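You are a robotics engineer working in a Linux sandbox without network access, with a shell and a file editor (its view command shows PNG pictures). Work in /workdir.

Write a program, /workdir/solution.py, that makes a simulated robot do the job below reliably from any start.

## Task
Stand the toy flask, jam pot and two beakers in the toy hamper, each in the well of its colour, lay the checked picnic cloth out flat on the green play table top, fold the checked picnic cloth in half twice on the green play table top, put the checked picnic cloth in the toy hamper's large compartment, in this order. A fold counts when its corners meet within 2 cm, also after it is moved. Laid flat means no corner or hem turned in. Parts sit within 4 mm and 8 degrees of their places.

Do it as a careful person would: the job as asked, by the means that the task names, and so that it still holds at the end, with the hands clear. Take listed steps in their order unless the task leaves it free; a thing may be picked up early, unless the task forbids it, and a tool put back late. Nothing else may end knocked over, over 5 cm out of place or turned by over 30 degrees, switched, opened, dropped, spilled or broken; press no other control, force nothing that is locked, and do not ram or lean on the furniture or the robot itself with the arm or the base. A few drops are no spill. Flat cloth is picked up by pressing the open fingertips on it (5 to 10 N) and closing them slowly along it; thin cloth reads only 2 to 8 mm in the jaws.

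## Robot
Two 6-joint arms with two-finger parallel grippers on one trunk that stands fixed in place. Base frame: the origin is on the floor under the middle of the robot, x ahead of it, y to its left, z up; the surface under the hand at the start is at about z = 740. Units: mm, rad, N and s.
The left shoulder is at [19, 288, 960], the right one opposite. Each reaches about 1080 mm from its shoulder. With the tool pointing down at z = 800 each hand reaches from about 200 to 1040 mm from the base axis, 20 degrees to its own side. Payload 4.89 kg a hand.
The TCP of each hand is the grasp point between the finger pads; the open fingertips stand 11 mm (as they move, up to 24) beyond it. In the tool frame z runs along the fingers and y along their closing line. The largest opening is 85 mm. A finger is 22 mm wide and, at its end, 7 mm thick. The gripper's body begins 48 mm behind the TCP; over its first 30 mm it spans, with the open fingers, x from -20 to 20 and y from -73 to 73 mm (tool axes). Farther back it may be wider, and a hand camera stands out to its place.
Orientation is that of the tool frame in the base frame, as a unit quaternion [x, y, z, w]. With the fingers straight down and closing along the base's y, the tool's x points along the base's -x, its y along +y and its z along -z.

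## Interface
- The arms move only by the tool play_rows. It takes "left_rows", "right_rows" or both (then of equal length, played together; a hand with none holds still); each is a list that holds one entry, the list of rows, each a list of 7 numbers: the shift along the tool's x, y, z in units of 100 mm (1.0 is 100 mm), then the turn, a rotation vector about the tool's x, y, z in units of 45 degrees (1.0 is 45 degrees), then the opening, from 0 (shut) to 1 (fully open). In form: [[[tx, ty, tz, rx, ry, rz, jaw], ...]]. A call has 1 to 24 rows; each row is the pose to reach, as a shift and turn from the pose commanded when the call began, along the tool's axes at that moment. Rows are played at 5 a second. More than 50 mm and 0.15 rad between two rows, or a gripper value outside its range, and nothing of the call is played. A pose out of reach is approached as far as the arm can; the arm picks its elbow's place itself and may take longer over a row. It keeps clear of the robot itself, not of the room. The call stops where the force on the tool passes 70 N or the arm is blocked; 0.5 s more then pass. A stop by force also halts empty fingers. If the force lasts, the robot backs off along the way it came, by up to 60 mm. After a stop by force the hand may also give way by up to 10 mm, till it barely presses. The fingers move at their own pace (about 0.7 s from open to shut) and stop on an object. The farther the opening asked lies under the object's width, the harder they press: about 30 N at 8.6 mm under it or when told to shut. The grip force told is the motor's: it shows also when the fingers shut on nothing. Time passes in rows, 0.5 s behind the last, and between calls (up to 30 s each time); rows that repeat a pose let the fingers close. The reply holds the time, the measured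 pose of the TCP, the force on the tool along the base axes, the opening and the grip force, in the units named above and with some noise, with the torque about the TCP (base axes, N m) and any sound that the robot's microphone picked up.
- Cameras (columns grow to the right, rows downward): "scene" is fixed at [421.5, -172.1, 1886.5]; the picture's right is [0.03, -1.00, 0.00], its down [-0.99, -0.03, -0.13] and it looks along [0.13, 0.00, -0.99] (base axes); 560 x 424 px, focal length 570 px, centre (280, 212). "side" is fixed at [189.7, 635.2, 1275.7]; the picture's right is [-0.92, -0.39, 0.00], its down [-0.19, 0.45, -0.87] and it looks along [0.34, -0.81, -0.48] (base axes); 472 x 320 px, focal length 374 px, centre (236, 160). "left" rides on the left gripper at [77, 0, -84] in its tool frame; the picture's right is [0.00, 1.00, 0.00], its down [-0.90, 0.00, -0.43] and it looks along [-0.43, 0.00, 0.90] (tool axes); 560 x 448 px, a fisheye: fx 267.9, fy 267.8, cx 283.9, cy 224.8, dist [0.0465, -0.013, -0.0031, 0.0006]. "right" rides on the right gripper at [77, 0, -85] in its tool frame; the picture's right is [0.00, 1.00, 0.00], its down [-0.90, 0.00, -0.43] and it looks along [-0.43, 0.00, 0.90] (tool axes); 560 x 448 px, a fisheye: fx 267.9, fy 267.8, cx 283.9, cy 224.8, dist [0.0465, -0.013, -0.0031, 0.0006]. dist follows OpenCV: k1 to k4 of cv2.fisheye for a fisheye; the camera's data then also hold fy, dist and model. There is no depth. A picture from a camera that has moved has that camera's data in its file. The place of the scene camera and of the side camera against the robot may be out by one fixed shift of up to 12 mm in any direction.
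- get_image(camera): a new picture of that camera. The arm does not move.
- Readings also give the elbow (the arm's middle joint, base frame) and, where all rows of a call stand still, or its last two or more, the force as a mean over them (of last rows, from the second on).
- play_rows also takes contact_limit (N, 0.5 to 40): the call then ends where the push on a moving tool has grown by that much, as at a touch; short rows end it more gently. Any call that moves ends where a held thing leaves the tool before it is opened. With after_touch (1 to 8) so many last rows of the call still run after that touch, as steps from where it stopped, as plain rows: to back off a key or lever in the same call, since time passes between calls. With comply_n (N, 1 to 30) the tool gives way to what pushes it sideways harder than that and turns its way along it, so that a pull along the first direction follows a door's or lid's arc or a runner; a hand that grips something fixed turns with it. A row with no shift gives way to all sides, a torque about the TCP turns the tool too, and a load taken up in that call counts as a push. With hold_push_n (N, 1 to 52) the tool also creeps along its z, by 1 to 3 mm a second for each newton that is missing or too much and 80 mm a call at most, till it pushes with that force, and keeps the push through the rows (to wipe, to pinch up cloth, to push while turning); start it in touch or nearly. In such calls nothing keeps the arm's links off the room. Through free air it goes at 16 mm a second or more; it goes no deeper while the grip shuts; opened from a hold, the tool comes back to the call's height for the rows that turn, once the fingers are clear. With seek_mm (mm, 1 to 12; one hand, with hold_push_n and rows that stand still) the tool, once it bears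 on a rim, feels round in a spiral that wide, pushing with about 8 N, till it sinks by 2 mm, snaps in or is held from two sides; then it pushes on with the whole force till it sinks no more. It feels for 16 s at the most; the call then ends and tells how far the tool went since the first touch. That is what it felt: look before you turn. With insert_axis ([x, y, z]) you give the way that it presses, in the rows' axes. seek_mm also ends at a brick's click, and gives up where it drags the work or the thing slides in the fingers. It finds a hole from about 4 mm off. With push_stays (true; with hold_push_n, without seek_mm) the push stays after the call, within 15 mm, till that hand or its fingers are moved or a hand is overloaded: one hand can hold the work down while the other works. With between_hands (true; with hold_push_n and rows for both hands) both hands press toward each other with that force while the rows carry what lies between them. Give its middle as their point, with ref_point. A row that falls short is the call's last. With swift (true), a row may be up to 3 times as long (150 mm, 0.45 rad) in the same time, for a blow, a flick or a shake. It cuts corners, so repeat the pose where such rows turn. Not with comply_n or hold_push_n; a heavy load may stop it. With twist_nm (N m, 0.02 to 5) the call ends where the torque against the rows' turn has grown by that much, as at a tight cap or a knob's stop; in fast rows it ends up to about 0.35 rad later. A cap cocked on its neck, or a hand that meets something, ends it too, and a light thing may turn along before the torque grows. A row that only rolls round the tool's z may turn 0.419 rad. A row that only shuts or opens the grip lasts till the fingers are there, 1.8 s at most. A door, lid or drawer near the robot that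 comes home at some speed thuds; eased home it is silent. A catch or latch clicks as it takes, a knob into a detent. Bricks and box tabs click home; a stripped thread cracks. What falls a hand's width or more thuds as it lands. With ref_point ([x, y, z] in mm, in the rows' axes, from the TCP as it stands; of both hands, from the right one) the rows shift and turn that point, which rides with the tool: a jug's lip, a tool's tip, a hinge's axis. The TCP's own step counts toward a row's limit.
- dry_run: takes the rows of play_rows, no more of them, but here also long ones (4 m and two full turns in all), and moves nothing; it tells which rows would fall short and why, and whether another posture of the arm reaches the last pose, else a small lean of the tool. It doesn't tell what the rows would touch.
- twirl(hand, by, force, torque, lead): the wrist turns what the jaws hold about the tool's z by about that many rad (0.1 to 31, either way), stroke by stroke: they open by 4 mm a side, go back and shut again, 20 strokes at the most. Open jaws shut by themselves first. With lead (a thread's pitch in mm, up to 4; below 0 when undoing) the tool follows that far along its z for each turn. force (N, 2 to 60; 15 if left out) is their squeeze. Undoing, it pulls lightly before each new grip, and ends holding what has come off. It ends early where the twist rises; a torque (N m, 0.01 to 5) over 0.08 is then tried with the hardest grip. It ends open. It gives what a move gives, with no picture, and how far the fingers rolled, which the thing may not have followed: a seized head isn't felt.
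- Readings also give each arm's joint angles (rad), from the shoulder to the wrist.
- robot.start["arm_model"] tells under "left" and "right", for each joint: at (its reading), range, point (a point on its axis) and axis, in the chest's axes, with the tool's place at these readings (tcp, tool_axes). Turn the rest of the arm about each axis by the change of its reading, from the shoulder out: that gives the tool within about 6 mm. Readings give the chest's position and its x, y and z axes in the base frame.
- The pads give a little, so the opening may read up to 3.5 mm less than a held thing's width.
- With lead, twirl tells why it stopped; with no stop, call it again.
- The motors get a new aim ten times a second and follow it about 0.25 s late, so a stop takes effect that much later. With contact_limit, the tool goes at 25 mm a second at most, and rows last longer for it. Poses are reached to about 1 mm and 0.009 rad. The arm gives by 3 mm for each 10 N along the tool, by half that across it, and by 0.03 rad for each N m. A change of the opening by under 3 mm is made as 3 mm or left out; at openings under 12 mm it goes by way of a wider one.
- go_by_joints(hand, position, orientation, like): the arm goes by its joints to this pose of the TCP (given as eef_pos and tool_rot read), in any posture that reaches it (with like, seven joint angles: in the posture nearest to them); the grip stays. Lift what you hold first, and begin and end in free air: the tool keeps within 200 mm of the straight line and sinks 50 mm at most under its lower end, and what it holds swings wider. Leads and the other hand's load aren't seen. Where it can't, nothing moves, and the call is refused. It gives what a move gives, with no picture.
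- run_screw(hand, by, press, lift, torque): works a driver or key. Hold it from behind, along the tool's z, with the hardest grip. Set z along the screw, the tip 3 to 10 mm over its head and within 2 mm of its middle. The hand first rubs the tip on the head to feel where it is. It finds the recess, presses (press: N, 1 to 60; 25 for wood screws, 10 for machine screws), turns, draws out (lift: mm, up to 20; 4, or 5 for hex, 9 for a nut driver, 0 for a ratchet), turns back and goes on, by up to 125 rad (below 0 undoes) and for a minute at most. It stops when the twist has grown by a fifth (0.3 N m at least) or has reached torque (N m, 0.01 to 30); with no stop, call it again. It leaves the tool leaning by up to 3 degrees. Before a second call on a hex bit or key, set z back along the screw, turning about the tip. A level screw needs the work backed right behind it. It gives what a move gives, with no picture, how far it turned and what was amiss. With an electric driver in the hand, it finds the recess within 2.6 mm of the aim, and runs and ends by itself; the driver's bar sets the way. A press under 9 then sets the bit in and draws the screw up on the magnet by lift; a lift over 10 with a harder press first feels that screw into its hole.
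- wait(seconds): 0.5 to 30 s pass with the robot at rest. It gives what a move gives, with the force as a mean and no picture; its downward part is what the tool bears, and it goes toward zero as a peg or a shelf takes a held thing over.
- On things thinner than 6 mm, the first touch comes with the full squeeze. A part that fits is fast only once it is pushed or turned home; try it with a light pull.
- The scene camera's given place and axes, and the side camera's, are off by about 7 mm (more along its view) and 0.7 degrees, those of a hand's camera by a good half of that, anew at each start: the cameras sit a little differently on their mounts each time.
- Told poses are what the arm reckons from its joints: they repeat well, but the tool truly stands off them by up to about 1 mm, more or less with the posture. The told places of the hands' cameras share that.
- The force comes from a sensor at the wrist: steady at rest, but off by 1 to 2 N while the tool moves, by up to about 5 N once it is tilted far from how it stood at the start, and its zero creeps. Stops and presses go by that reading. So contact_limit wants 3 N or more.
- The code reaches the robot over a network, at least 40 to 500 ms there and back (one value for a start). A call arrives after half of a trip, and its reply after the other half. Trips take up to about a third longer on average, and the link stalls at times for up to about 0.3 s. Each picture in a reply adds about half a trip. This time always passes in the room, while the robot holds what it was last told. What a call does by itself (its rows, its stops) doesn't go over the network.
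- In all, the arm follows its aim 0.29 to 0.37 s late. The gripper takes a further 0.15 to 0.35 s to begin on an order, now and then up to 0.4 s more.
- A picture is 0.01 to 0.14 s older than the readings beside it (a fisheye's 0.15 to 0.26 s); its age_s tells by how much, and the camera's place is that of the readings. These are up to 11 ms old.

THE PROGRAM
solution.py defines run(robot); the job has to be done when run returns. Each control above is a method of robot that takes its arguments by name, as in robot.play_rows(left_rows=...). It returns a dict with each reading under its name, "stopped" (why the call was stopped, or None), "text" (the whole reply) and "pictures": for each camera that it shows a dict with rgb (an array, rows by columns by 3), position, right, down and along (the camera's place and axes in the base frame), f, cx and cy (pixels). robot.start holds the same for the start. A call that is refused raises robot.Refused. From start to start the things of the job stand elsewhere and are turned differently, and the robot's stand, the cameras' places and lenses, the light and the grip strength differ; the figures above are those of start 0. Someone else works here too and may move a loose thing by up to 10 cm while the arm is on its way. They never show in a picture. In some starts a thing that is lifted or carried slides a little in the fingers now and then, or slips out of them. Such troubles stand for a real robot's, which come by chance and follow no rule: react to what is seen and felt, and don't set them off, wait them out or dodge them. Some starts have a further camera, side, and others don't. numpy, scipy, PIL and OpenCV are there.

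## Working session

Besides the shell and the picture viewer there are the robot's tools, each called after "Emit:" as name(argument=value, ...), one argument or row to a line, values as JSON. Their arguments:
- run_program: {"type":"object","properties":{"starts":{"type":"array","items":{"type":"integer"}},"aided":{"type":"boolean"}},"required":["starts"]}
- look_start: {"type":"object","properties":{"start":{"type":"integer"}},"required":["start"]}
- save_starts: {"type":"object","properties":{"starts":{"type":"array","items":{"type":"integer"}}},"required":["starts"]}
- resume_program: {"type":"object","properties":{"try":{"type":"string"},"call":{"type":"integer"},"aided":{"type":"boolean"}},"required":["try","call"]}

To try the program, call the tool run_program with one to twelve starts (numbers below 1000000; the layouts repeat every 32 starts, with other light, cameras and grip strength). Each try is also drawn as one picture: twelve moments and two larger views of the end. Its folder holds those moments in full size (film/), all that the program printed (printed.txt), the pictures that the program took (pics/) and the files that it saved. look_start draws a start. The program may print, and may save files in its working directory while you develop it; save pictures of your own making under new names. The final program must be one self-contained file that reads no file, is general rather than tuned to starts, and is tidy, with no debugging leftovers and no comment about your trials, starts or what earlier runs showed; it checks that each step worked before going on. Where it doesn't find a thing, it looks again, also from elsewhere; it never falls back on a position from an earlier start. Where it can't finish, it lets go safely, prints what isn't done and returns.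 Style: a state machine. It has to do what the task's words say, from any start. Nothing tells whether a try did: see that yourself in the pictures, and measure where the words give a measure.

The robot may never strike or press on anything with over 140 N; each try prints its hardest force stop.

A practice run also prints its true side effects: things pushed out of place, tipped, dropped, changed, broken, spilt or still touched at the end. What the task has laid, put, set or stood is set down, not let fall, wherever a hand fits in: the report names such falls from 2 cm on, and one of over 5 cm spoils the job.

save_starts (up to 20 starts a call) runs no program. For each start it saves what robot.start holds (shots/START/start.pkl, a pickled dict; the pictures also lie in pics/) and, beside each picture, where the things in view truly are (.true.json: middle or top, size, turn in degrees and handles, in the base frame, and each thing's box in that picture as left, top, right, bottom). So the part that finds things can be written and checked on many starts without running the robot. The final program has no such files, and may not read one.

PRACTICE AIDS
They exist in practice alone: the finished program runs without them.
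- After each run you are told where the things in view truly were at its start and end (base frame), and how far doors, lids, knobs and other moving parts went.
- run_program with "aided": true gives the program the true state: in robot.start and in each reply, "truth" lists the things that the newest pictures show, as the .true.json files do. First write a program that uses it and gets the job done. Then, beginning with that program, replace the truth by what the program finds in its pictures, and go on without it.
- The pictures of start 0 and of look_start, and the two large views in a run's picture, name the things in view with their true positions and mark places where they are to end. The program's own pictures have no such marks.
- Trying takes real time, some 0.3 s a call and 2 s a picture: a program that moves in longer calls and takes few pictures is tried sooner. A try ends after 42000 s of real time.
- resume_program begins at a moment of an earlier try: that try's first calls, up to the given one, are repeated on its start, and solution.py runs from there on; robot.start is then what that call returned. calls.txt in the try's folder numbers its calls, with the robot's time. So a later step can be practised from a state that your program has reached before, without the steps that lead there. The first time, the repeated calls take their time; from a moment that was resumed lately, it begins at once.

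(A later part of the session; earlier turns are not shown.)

```bash
cd /workdir; ls dev; wc -l dev/p*.py
```

```text
L.sh
_e.py
_rs.py
a1.py
a10.py
a11.py
a12.py
a13.py
a14.py
a15.py
a2.py
a3.py
a4.py
a5.py
a6.py
a7.py
a8.py
a9.py
b.sh
bl.py
ch.py
cl.png
col.py
crop.py
dr.py
dry.py
dz.py
e.py
e1.py
e2.py
e3.py
e4.py
e5.py
ear.py
ed.py
ed2.py
ed3.py
ed4.py
ed5.py
ed6.py
ed7.py
ed8.py
f1.py
f2.py
f3.py
fake.py
fe.py
fe2.py
fit1.py
fit2.py
flat.py
geo.py
held.py
hems.py
hems2.py
hook.py
lc.sh
ld.py
lg.py
lib0.py
lib1.py
lim.py
ls1.py
lz.py
m.png
m2.png
mont.py
mp.py
old
p1_base.py
p2_vision.py
p3_toys.py
p4_cloth.py
p5_plan.py
p6_job.py
pk.py
pp.py
pz.py
r0.py
r1.py
r2.py
r3.py
r4.py
rs.py
sc0.png
sc1.png
sim.py
simx.py
st.py
sum.py
t1.py
t10.py
t11.py
t12.py
t13.py
t2.py
tr.py
vc.py
vs.py
why.py
x1.py
x10.py
x11.py
x12.py
x2.py
x3.py
x4.py
x5.py
x9.py
zc.py
zp.py
   308 dev/p1_base.py
   134 dev/p2_vision.py
   177 dev/p3_toys.py
   198 dev/p4_cloth.py
   434 dev/p5_plan.py
   887 dev/p6_job.py
    15 dev/pk.py
    11 dev/pp.py
    13 dev/pz.py
  2177 total
```

```bash
cd /workdir/dev; cat p5*.py
```

```text
# ---------------------------------------------------------------------------------------- planning

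Site = namedtuple("Site", "point outward cost draw", defaults=(0.0,))
Plan = namedtuple("Plan", "grips carry lay swing goal cost")


class Grip(namedtuple("Grip", "pose outward cost draw", defaults=(0.0, 0.0))):
    """Where open fingertips touch down on the cloth, and how far the hand draws inward while they shut."""

    @property
    def shift(self):
        return at(-self.draw * heading(self.outward), 0.0)


def poses_of(grips):
    return {hand: grip.pose for hand, grip in grips.items()}


class Room:
    """What the arms have to keep clear of, and poses and ways that do so."""

    SPARE = 4.0
    LEANS = np.arange(-0.8, 0.81, 0.1)

    def __init__(self, table, hamper):
        self.table, self.hamper = table, hamper
        self.loose, self.stood = {}, []

    @property
    def compartment(self):
        return Frame(self.hamper.world(COMPARTMENT), self.hamper.yaw)

    def in_well(self, toy):
        return Sighting(toy, at(self.hamper.world(toy.well), HAMPER_FLOOR_Z + toy.height / 2), UP)

    def slack(self, hand, pose):
        """How far the arm is, in this pose, from its limits and from anything in the room."""
        posture = Posture(hand, pose)
        balls, index = posture.balls, np.arange(len(Posture.RADII))
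        (x, y), z = np.moveaxis(self.table.local(balls), -1, 0), balls[..., 2]
        gaps = [TABLE_HALF[0] + GAP_TO_BACK_WALL - x,
                TABLE_HALF[1] + y + np.where(z - Posture.RADII > SILL_Z, GAP_TO_SIDE_WALL, GAP_TO_SILL),
                np.where(index < Posture.FINGERTIPS, np.inf, np.hypot(*np.maximum([z - TABLE_Z, -TABLE_HALF[0] - x], 0))),
                np.where(index < Posture.HAND_AND_WRIST, norm(np.maximum(np.abs(balls[..., :2]) - CHEST_HALF, 0)), np.inf)]
        local = self.hamper.local(balls)
        blocks = [(norm(np.maximum(np.abs(local - middle) - half, 0)), HAMPER_RIM_Z) for middle, half in HAMPER_WALLS]
        for thing in [*self.loose.values(), *map(self.in_well, self.stood)]:
            toy = thing.toy
            radius, rise = (toy.radius, toy.height / 2) if thing.upright else (toy.height / 2, toy.radius)
            blocks.append((np.maximum(norm((balls - thing.middle)[..., :2]) - radius, 0), thing.middle[2] + rise))
        gaps += [np.hypot(beside, np.maximum(z - top, 0)) - 18 * (index >= Posture.HAND) for beside, top in blocks]
        return np.minimum(posture.slack, np.min(np.min(gaps, axis=0) - Posture.RADII, axis=-1))

    def reaching(self, hand, pose):
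        """The pose, leaned no more than it takes to reach it and clear the walls."""
        if self.slack(hand, pose) >= 2 * self.SPARE:
            return pose
        leaned = pose.but(lean=pose.lean + self.extra_leans(hand, pose.tip))
        return leaned[np.argmax(np.minimum(self.slack(hand, leaned), 2 * self.SPARE))]

    def extra_leans(self, hand, point):
        away = bearing(point - ARM_BASE[hand])
        ways = heading(np.array([away, *self.table.yaw - np.pi * np.array([0.25, 0.5, 0.0, 1.0]), away + np.pi]))
        return (np.arange(0.0, 1.21, 0.1)[:, None, None] * ways).reshape(-1, 2)

    def viewpoint(self, target, distance, yaw=0.1, aslant=0.1):
        """A pose from which the right hand's camera sees the target."""
        poses = Pose(target, yaw, self.extra_leans(RIGHT, target))
        poses = poses.shifted(-poses.rot @ (distance * unit([-aslant, 0.0, 1.0]) + CAMERA_MOUNT))
        return poses[np.argmax(np.minimum(self.slack(RIGHT, poses), 2 * self.SPARE))]

    def is_clear(self, poses, stations):
        """Whether the way through the stations is free; arms that start in a tight spot may not go deeper."""
        path = path_through(poses, [{}, *stations], 25.0)
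        gap = gap_between(*(Posture(hand, path[hand]).balls for hand in HANDS)) - self.SPARE
        slacks = [gap, *(self.slack(hand, path[hand]) for hand in HANDS)]
        return all(slack.min() >= min(0.0, slack[0] - 2) for slack in slacks)

    def way(self, poses, goals, height):
        """Stations that take the hands up, across at the height and down to their goals without meeting."""
        park = {hand: {hand: PARKED[hand].but(opening=poses[hand].opening)} for hand in HANDS}
        single = {hand: {hand: goals[hand]} if hand in goals else {} for hand in HANDS}
        orders = ([goals], [single[RIGHT], single[LEFT]], [single[LEFT], single[RIGHT]],
                  [park[LEFT], single[RIGHT], single[LEFT]], [park[RIGHT], single[LEFT], single[RIGHT]],
                  [{**park[LEFT], **park[RIGHT]}, goals])
        for legs, level in product(orders, (height, height + 70)):
            now, stations = dict(poses), []
            for leg in filter(None, legs):
                for part in (0.0, 0.5, 1.0):
                    between = {hand: Pose(*Pose.split(now[hand].numbers * (1 - part) + goal.numbers * part))
                               for hand, goal in leg.items()}
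                    stations.append({hand: self.reaching(hand, pose.shifted(UP * max(level - pose.tip[2], 0)))
                                     for hand, pose in between.items()})
                stations.append(leg)
                now.update(leg)
            if self.is_clear(poses, stations):
                return stations
        return None

    def ways_down(self, tips):
        """Series of shifts that bring cloth held at these tips onto a free part of the table, the simplest first."""
        def is_free(points, margin):
            return max(self.table.beyond(TABLE_HALF, points).max(), -self.hamper.beyond(HAMPER_HALF, points).min()) < -margin

        height = tips[:, 2].min() - TABLE_Z
        spots = self.table.world(list(product(range(-130, 131, 65), range(-280, 41, 40))))
        if height < 130 and is_free(tips, 5):
            yield [(12 - height) * UP]
        for spot in sorted(spots, key=lambda spot: norm(spot - HANDY_PLACE)):
            across, rise = spot - tips[:, :2].mean(axis=0), max(300 - height, 0)
            if is_free(tips[:, :2] + across, 90):
                yield [rise * UP, at(across, rise), at(across, 12 - height)]

    def level_poses(self, hand, point, yaw, opening):
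        """Poses whose level jaws touch down at the point, and a cost for each: endless where it isn't free."""
        leans = self.LEANS[:, None] * heading(yaw)
        ahead, rise = 8 * unit(leans) * ramp(norm(leans), 0.0, 0.2)[:, None], FINGER_HALF_WIDTH * np.sin(norm(leans))
        poses = Pose(point + at(ahead, rise), yaw, leans, opening)
        return poses, np.where(self.slack(hand, poses) >= self.SPARE, norm(leans) + norm(leans) ** 2, np.inf)

    def side_by_side(self, choices):
        """The cheapest poses, out of each hand's choices, that keep clear of each other, and their cost."""
        costs = sum(np.ix_(*(cost for _, cost in choices.values())))
        if len(choices) == 2 and np.isfinite(costs.min()):
            one, other = (Posture(hand, poses).balls for hand, (poses, _) in choices.items())
            costs = np.where(gap_between(one[:, None], other) >= 4 * self.SPARE, costs, np.inf)
        best = np.unravel_index(costs.argmin(), costs.shape)
        return {hand: poses[index] for (hand, (poses, _)), index in zip(choices.items(), best)}, costs.min()

    def grips(self, sites, opening):
        """The ways for the hands to pinch, each at one of its sites, cheapest first."""
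        choices = {hand: [] for hand in sites}
        for hand in sites:
            for site, flip in product(sites[hand], (-0.5, 0.5)):
                away = bearing(site.point - ARM_BASE[hand])
                yaw = away + wrap(site.outward + flip * np.pi - away)
                poses, costs = self.level_poses(hand, site.point, yaw, opening)
                if np.isfinite(costs.min()) and self.table.beyond(TABLE_HALF, site.point) < -18:
                    choices[hand].append((site, (poses, costs + site.cost + 0.02 * abs(yaw - away))))
        ways = []
        for chosen in product(*choices.values()):
            poses, cost = self.side_by_side({hand: choice for hand, (_, choice) in zip(sites, chosen)})
            if np.isfinite(cost):
                ways.append({hand: Grip(poses[hand], site.outward, cost / len(sites), site.draw)
                             for hand, (site, _) in zip(sites, chosen)})
        return sorted(ways, key=lambda way: sum(grip.cost for grip in way.values()))

    def slides(self, spots, start, goal):
        """Ways, each with its cost, in which open fingertips on these spots of the cloth slide it from frame to frame.

        The fingers spread a little on the way, which keeps the cloth taut, and they turn it away from the table's edge.
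        """
        swing, pair = goal.yaw - start.yaw, len(spots) == 2
        for hands, yaws in product(permutations(HANDS) if pair else [[RIGHT]],
                                   product(np.arange(-2, 2.1, 1 if pair else 0.25) * np.pi, repeat=len(spots))):
            stations, cost = [], 0.0
            for part in np.linspace(0, 1, 2 + int(3 * abs(swing))):
                detour = 35 * min(abs(swing), 1.0) * np.sin(np.pi * part) * heading(self.table.yaw)
                frame = Frame(start.origin + (goal.origin - start.origin) * part + detour, start.yaw + swing * part)
                points = at(frame.world(np.array(spots) * (1 + 0.02 * abs(swing) * part)), TABLE_Z + 2)
                poses, leaning = self.side_by_side({hand: self.level_poses(hand, point, frame.yaw + yaw, 60.0)
                                                    for hand, point, yaw in zip(hands, points, yaws)})
                stations.append({hand: poses[hand].but(tip=at(point, poses[hand].tip[2])) for hand, point in zip(hands, points)})
                cost += leaning + sum(0.01 * abs(pose.yaw) for pose in poses.values())
                if np.isinf(cost):
                    break
            else:
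                if self.is_clear({**PARKED, **stations[0]}, stations):
                    yield cost, stations

    def stations(self, route_for):
        """What the best way along a route costs, endlessly much if there is none, and its stations.

        The route depends on how far a hand leans as it scoops. The flatter it lies, the less it wedges the cloth aside.
        """
        best = dict.fromkeys(HANDS, (np.inf, []))
        for lean in (1.1, 1.0, 0.9, 0.8, 0.7, 0.6):
            route = route_for(lean)
            steps, scooping = [step for part in route for step in part], len(route.enter) + len(route.shut)
            for hand, aslant, flip in product(HANDS, (0.2, 0.35, 0.1, 0.0, -0.2, -0.35), (0.0, -np.pi, np.pi)):
                cost, poses = 1.1 - lean + 0.6 * abs(aslant - 0.2) + 0.03 * abs(flip), []
                for ideal in (step.pose(hand, self.table, aslant, flip) for step in steps):
                    if cost >= best[hand][0]:
                        break
                    pose = ideal if len(poses) < scooping or self.slack(hand, ideal) >= 0 else self.reaching(hand, ideal)
                    poses.append(pose.shifted(ideal.lower_fingertip - pose.lower_fingertip))
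                    cost += 2 * norm(pose.lean - ideal.lean) / len(steps) if self.slack(hand, poses[-1]) >= -2 else np.inf
                best[hand] = min(best[hand], (cost, poses), key=lambda entry: entry[0])
        stations = (dict(zip(HANDS, pair)) for pair in zip(*(poses for _, poses in best.values())))
        return sum(cost for cost, _ in best.values()), Route(*(list(islice(stations, len(part))) for part in route))

    def places(self, hold, tips):
        """Frames, each with a cost, in which the cloth fits on the table and the tips reach, now and next time."""
        origins = Map(self.table, TABLE_HALF, 12.0).points[..., :2].reshape(-1, 1, 2)
        border, places = np.vstack([spaced(np.array(hold.footprint), 30.0), hold.footprint]), []
        border = np.vstack([border, border.mean(axis=0)])
        for yaw in self.table.yaw + np.radians((0, 15) if hold.dip else np.arange(-180, 180, 15)):
            points = origins + rotated(border, yaw)
            crowding = np.maximum(self.table.beyond(TABLE_HALF - 30, points), -self.hamper.beyond(HAMPER_HALF + 45, points))
            cost = (np.maximum(crowding.max(axis=1), 0) / 24) ** 3 + hold.keenness * abs(wrap(yaw - hold.lead))
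            cost += norm(points.mean(axis=1) - HANDY_PLACE) / 500
            cost += 2 * ramp(norm(origins + rotated(hold.next_grips, yaw) - ARM_BASE[LEFT][:2]).min(axis=1), 930, 1030)
            for (hand, tip), back in product(tips.items(), (0,) if hold.dip else (0, hold.slope[0][0])):
                spots = origins[:, 0] + rotated(tip - (back, 0), yaw)
                distance, (x, y) = norm(spots - ARM_BASE[hand][:2]), self.table.local(spots).T
                cost += 0.3 * ramp(distance, 950, 1090) if back else 1.3 * ramp(distance, 900, 1100)
                cost[(distance > 1090) | (x > TABLE_HALF[0] - 45) | (y < 70 - TABLE_HALF[1])] = np.inf
            for _ in range(3):
                best = cost.argmin()
                places.append((cost[best], Frame(origins[best, 0], yaw)))
                cost[norm(origins[:, 0] - origins[best]) < 20] = np.inf
        return [place for place in places if place[0] < 6]

    def track(self, goal, hold, tips):
        """The frames and heights that held cloth is drawn through to the goal.

        With a dip, the free hem first hangs below the table's near edge, which combs it backward.
        """
        if not hold.dip:
            return [(Frame(goal.world((-back, 0)), goal.yaw), height) for back, height in hold.slope]
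        landing = [(back, height) for back, height in hold.slope if height < hold.dip]
        track = self.track(goal, Hold(landing, 0), tips)
        while self.table.local(track[0][0].world(tips))[:, 0].max() > -TABLE_HALF[0] - 40:
            (origin, yaw), _ = track[0]
            bend = np.clip(self.table.yaw - yaw, -0.12, 0.12)
            track.insert(0, (Frame(origin - 20 * heading(yaw + bend / 2), yaw + bend), hold.dip))
        return [(track[0][0], hold.slope[0][1]), *track[:-len(landing):3], *track[-len(landing):]]

    def carrying(self, grips, start, goal, hold):
        """The plan that takes the pinched cloth from the start frame to the goal frame, or None."""
        spots = {hand: start.local(grip.pose.tip + grip.shift) for hand, grip in grips.items()}
        wide = {hand: hold.widened(spot) for hand, spot in spots.items()}
        track, floor = self.track(goal, hold, list(wide.values())), floor_under(goal.origin, self.hamper)
        first, top = track[0]
        first_swing = wrap(first.yaw - start.yaw)
        swing = first_swing + goal.yaw - first.yaw
        choices = {}
        for hand, grip in grips.items():
            yaw = grip.pose.yaw + swing
            poses = Pose(at(goal.world(wide[hand]), floor + track[-1][1] + FINGER_HALF_WIDTH * np.sin(np.abs(self.LEANS))),
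                         yaw, self.LEANS[:, None] * heading(yaw), 0.0)
            cost = 0.5 * norm(poses.lean) + 0.6 * norm(poses.lean - rotated(grip.pose.lean, swing))
            opened = poses.but(opening=44.0).shifted(at(hold.stroke * heading(grip.outward + swing), 0))
            choices[hand] = poses, np.where(np.minimum(self.slack(hand, poses), self.slack(hand, opened)) >= 1, cost, np.inf)
        ends, cost = self.side_by_side(choices)
        if np.isinf(cost):
            return None

        def station(frame, tips, height, part=1.0):
            turned = frame.yaw - first.yaw + first_swing
            return {hand: self.reaching(hand, Pose(
                at(frame.world(tips[hand]), floor + height), grip.pose.yaw + turned,
                rotated(grip.pose.lean * (1 - part) + rotated(ends[hand].lean, -swing) * part, turned), 0.0))
                for hand, grip in grips.items()}

        carry = [station(Frame(start.origin + (first.origin - start.origin) * part, first.yaw - first_swing * (1 - part)),
                         spots, top, part) for part in np.linspace(0, 1, 5)]
        lay = [station(frame, wide, height) for frame, height in track[:-1]] + [ends]
        if not self.is_clear({**PARKED, **poses_of(grips)}, carry + lay):
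            return None
        return Plan(grips, carry, lay, swing, goal, cost)

    def plan(self, ways, start, places, hold):
        """The cheapest plan out of the ways to grip and the places to lay the cloth, or None."""
        tries = []
        for grips, (cost, goal) in product(ways, places):
            swing = wrap(goal.yaw - start.yaw)
            line = bearing(grips[RIGHT].pose.tip - grips[LEFT].pose.tip) + swing if len(grips) == 2 else -1.0
            rolls = [bearing(goal.origin - ARM_BASE[hand][:2]) - grip.pose.yaw - swing for hand, grip in grips.items()]
            if -2.6 < line < 0.6 and np.max(np.abs(rolls)) < np.pi:
                tries.append((cost + sum(grip.cost for grip in grips.values()) + 0.1 * abs(swing), grips, goal))
        best, failures = None, Counter()
        for cost, grips, goal in sorted(tries, key=lambda entry: entry[0]):
            if best and cost > best.cost - 0.15 or sum(failures.values()) > 160:
                break
            if failures[id(grips)] < 12 and failures[id(goal)] < 4:
                plan = self.carrying(grips, start, goal, hold)
                if plan and (not best or cost + plan.cost < best.cost):
                    best = plan._replace(cost=cost + plan.cost)
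                failures.update((id(grips), id(goal)))
        return best

    def plan_on_table(self, ways, start, hold):
        """The cheapest plan that lays the cloth on the table: over its edge, else down a long or a short slope."""
        plans, plain = [], hold._replace(dip=0.0)
        kinds = [(plain, 1.5), (plain._replace(slope=np.array(hold.slope) * (0.82, 1.0)), 2.0)]
        for kind, cost in [(hold, 0.0), *kinds] if hold.dip else [(kind, cost - 1.5) for kind, cost in kinds]:
            if ways and not any(plan.cost < cost + 1.0 for plan in plans):
                tips = {hand: hold.widened(start.local(grip.pose.tip)) for hand, grip in ways[0].items()}
                plan = self.plan(ways, start, self.places(kind, tips), kind)
                plans += [plan._replace(cost=plan.cost + cost)] if plan else []
        return min(plans, key=lambda plan: plan.cost, default=None)


class Hold(namedtuple("Hold", "slope stroke footprint next_grips lead keenness widen dip",
                      defaults=((), [(0, 0)], 0.0, 0.25, 0.0, 0.0))):
    """How held cloth comes down, in a frame at the held corner, hem or fold with x the way that it is drawn.

    The slope lists the tips' distances back from the end and their heights. The hands move apart by widen
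    before it, and outward by the stroke as they open. The lead is the heading that suits best, and the
    keenness is what each rad off it costs.
    """

    def widened(self, tip):
        return tip + (0, np.sign(tip[1]) * self.widen / 2)


HANDY_PLACE = np.array([620.0, -100.0])
LANDING = [(30, 38), (-10, 30), (0, 6)]
CORNER_HOLD = Hold([(410, 380), *LANDING], 27, [(20, 0), (-260, 100), (-390, 0), (-260, -100)], [(-45, 0)], 2.0)
HALF_CLOTH = CLOTH_SIDE / 2 * np.array([(0, -1), (0, 1), (-1, 1), (-1, -1)])
FOLD_HOLD = Hold([(200, 150), (200, 124), (140, 98), (60, 48), (0, 5)], 0, HALF_CLOTH, side_middles(HALF_CLOTH)[::2], dip=65.0)


def hem_hold(span, widen, surer_side, true_hem):
    """Both hands on one edge. Unless they are a side's length apart, some cloth lies beyond the less sure corner.

    A true hem is best drawn over the table's edge; any other edge may be a fold with more cloth ahead of it.
    """
    skew = np.arccos(min(CLOTH_SIDE / span, 1.0))
    beyond = 0.8 * (CLOTH_SIDE * (np.cos(skew) + np.sin(skew)) - span)
    left, right = (span / 2 + (beyond if way * surer_side < 0 else 0.0) for way in (1, -1))
    front, back = 25 if true_hem else 65, -4 - CLOTH_SIDE * np.cos(skew)
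    footprint = np.array([(front, -span / 2), (front, span / 2), (back, left), (back, -right)])
    return Hold([(310, 290), (300, 245), (160, 125), *LANDING], 27, footprint, side_middles(footprint),
                keenness=1.0 if true_hem else 0.25, widen=widen, dip=120.0 * true_hem)


def corner_sites(cloth, corner, hamper, lead, paired):
    """Where to pinch with both fingertips on the cloth next to a corner: across either edge, or along the middle.

    A hem held at both ends is best pinched along its length, for a flap that leads the way is apt to turn under.
    """
    middle, sites = unit(corner.sides.sum(axis=0)), []
    for inward in (*(unit(middle - side * (side @ middle)) for side in corner.sides), middle):
        if inward is middle:
            spots, cost = corner.point + (CORNER_INSET + np.arange(8, 24, 3)[:, None]) * middle, 0.5 * ramp(corner.angle, 0.9, 1.4)
        else:
            along = unit(middle - inward * (inward @ middle))
            spots, cost = corner.point + CORNER_INSET * inward + np.arange(14, 40, 3)[:, None] * along, 0.0
        leading = -inward @ heading(lead)
        cost, draw = cost + (1.4 * abs(leading) if paired else 0.4 * (1 - leading)), paired * CORNER_PINCH / 4 * (1 - leading ** 2)
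        for index, spot in enumerate(spots):
            if cloth.depth(spot + 26 * inward) > 7 and cloth.depth(spot - 22 * inward) > 2:
                sites.append(Site(at(spot, floor_under(spot, hamper) + 5), bearing(-inward), cost + 0.12 * index, draw))
                break
    return sites


class Step(namedtuple("Step", "tips height roll lean opening", defaults=(0.0,))):
    """Both hands as they lean in to hold a cloth's side edges by their faces; the roll turns the held end over.

    The places of the lower fingertips are given in the table's frame, the left one first.
    """

    def pose(self, hand, table, aslant, flip):
        """Pointing aslant toward the table keeps the knuckles off its edge; else the hand keeps back while it is low.

        A flip of half a turn changes only the side that the hand's camera is on.
        """
        back = 1.05 * max(0.08 - aslant, 0) * max(8 - self.height, 0) * (self.roll == 0)
        tips = table.world(self.tips - (back, 0))
        yaw = bearing(left_of(tips[1] - tips[0])) + SIDE[hand] * aslant * np.cos(self.roll)
        pose = Pose(at(tips[HANDS.index(hand)], TABLE_Z + self.height), yaw + flip + SIDE[hand] * self.roll,
                    -SIDE[hand] * self.lean * left_of(heading(yaw)), self.opening)
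        return pose.shifted(pose.tip - pose.lower_fingertip)

    def opened(self, opening, out=0.0, up=0.0):
        return self._replace(tips=self.tips + out * OUTWARD, height=self.height + up, opening=opening)

    def leaving(self, out, rise):
        """Steps that draw the lower fingertips out from under the cloth, with the upper ones well clear of it."""
        return [self.opened(13.0, 3), self.opened(34.0, 3), self.opened(34.0, out, rise), self.opened(34.0, out + 13, rise + 35)]


Route = namedtuple("Route", "enter shut lift land leave pin", defaults=([],))
OUTWARD = np.array([(0.0, 1.0), (0.0, -1.0)])


class Strip(namedtuple("Strip", "near far")):
    """Folded cloth at the table's near edge: its near and its far corners in the table's frame, the left ones first."""

    @classmethod
    def of(cls, corners):
        return cls(*(end[np.argsort(-end[:, 1])] for end in corners[np.argsort(corners[:, 0])].reshape(2, 2, 2)))

    @property
    def overhang(self):
        return -TABLE_HALF[0] - self.near[:, 0]

    def tips(self, inset):
        part = (-TABLE_HALF[0] - GRIP_OFF_EDGE - self.near[:, :1]) / (self.far - self.near)[:, :1]
        return self.near + part * (self.far - self.near) - inset * OUTWARD

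    def scoop(self, inset, lean):
        """Steps that bring the lower fingertips under the drooping side edges, and steps that raise them as the jaws shut."""
        held = Step(self.tips(inset), 1.0, 0.0, lean)
        widest = min((35 + inset / np.tan(lean)) / np.sin(lean), 62.0)
        depth = widest * np.sin(lean) - 18
        return ([held.opened(widest, out, up) for out, up in ((inset + 11, 13), (inset + 11, -depth), (0, -depth))],
                [held.opened(opening, 0, -depth * (opening / widest) ** 2) for opening in (*np.linspace(widest - 5, 14, 7), 0.0)])

    def folding(self, drawn, lean):
        """The route that lays the near end on the far one, once the cloth is drawn that far toward the robot."""
        inset, along = 15, unit(self.far - self.near)
        tips = self.tips(inset)
        beyond_tips = (tips - self.near)[:, :1] - 4 + drawn / 30
        start, end = tips - (drawn, 0), self.far - inset * OUTWARD - along * beyond_tips - (drawn, 0)
        rising = [(-0.06, 50, 0.4)] if drawn else [(0.03, 20, 0.25), (0.16, 56, 0.8)]
        rising += [(0.33, 105, 1.3), (0.5, norm(end - start).mean() / 2 - 14, np.pi / 2)]
        lift, land = ([Step(start + part * (end - start) - 3 * np.sin(roll) * OUTWARD, height, roll, leaning)
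                       for part, height, roll, leaning in half] for half in (
            [(part, height, roll, min(lean + height / 300, 1.05)) for part, height, roll in rising],
            [(0.67, 105, 1.85, 1.05), (0.85, 52, 2.35, 0.95), (0.96, 24, 2.9, 0.85), (1.0, 11, np.pi, 0.85)]))
        pin = [Step(end - 14 * (OUTWARD + along), height, np.pi, 0.6) for height in (46, 16, -2)]
        return Route(*self.scoop(inset, lean), lift, land, land[-1].leaving(inset + 11, 2), pin)

    def packing(self, place, lean):
        """The route that hangs the cloth by its near end and draws it over the far rim into the compartment's frame.

        The rim combs the free corners backward. The hands come a little closer, since rolling them stretches the
        cloth between their fingertips.
        """
        inset = 20
        tips = self.tips(inset + 4)
        length, across = np.mean(self.far[:, 0] - tips[:, 0]), norm(tips[0] - tips[1]) / 2 * OUTWARD
        behind, over, short, end = (place.world(across + (x, 0)) for x in (114, 40, -20, CLOTH_SIDE / 4 - length))
        lift = [Step(tips + (ahead, 0), height, roll, min(lean + height / 300, 1.0)) for ahead, height, roll in (
            (0, 14, 0.0), (10, 32, 0.3), (70, 120, 0.8), (110, length + 50, 0.9))]
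        land = [Step(behind, length + 12, 0.9, 1.0), Step(over, 102, 0.7, 0.9), Step(short, 55, 0.35, 0.8),
                Step(end + 2 * OUTWARD, 15, 0.0, 0.55)]
        return Route(*self.scoop(inset, lean), [*lift, Step(behind, length + 50, 0.9, 1.0)], land, land[-1].leaving(19, 16))
```

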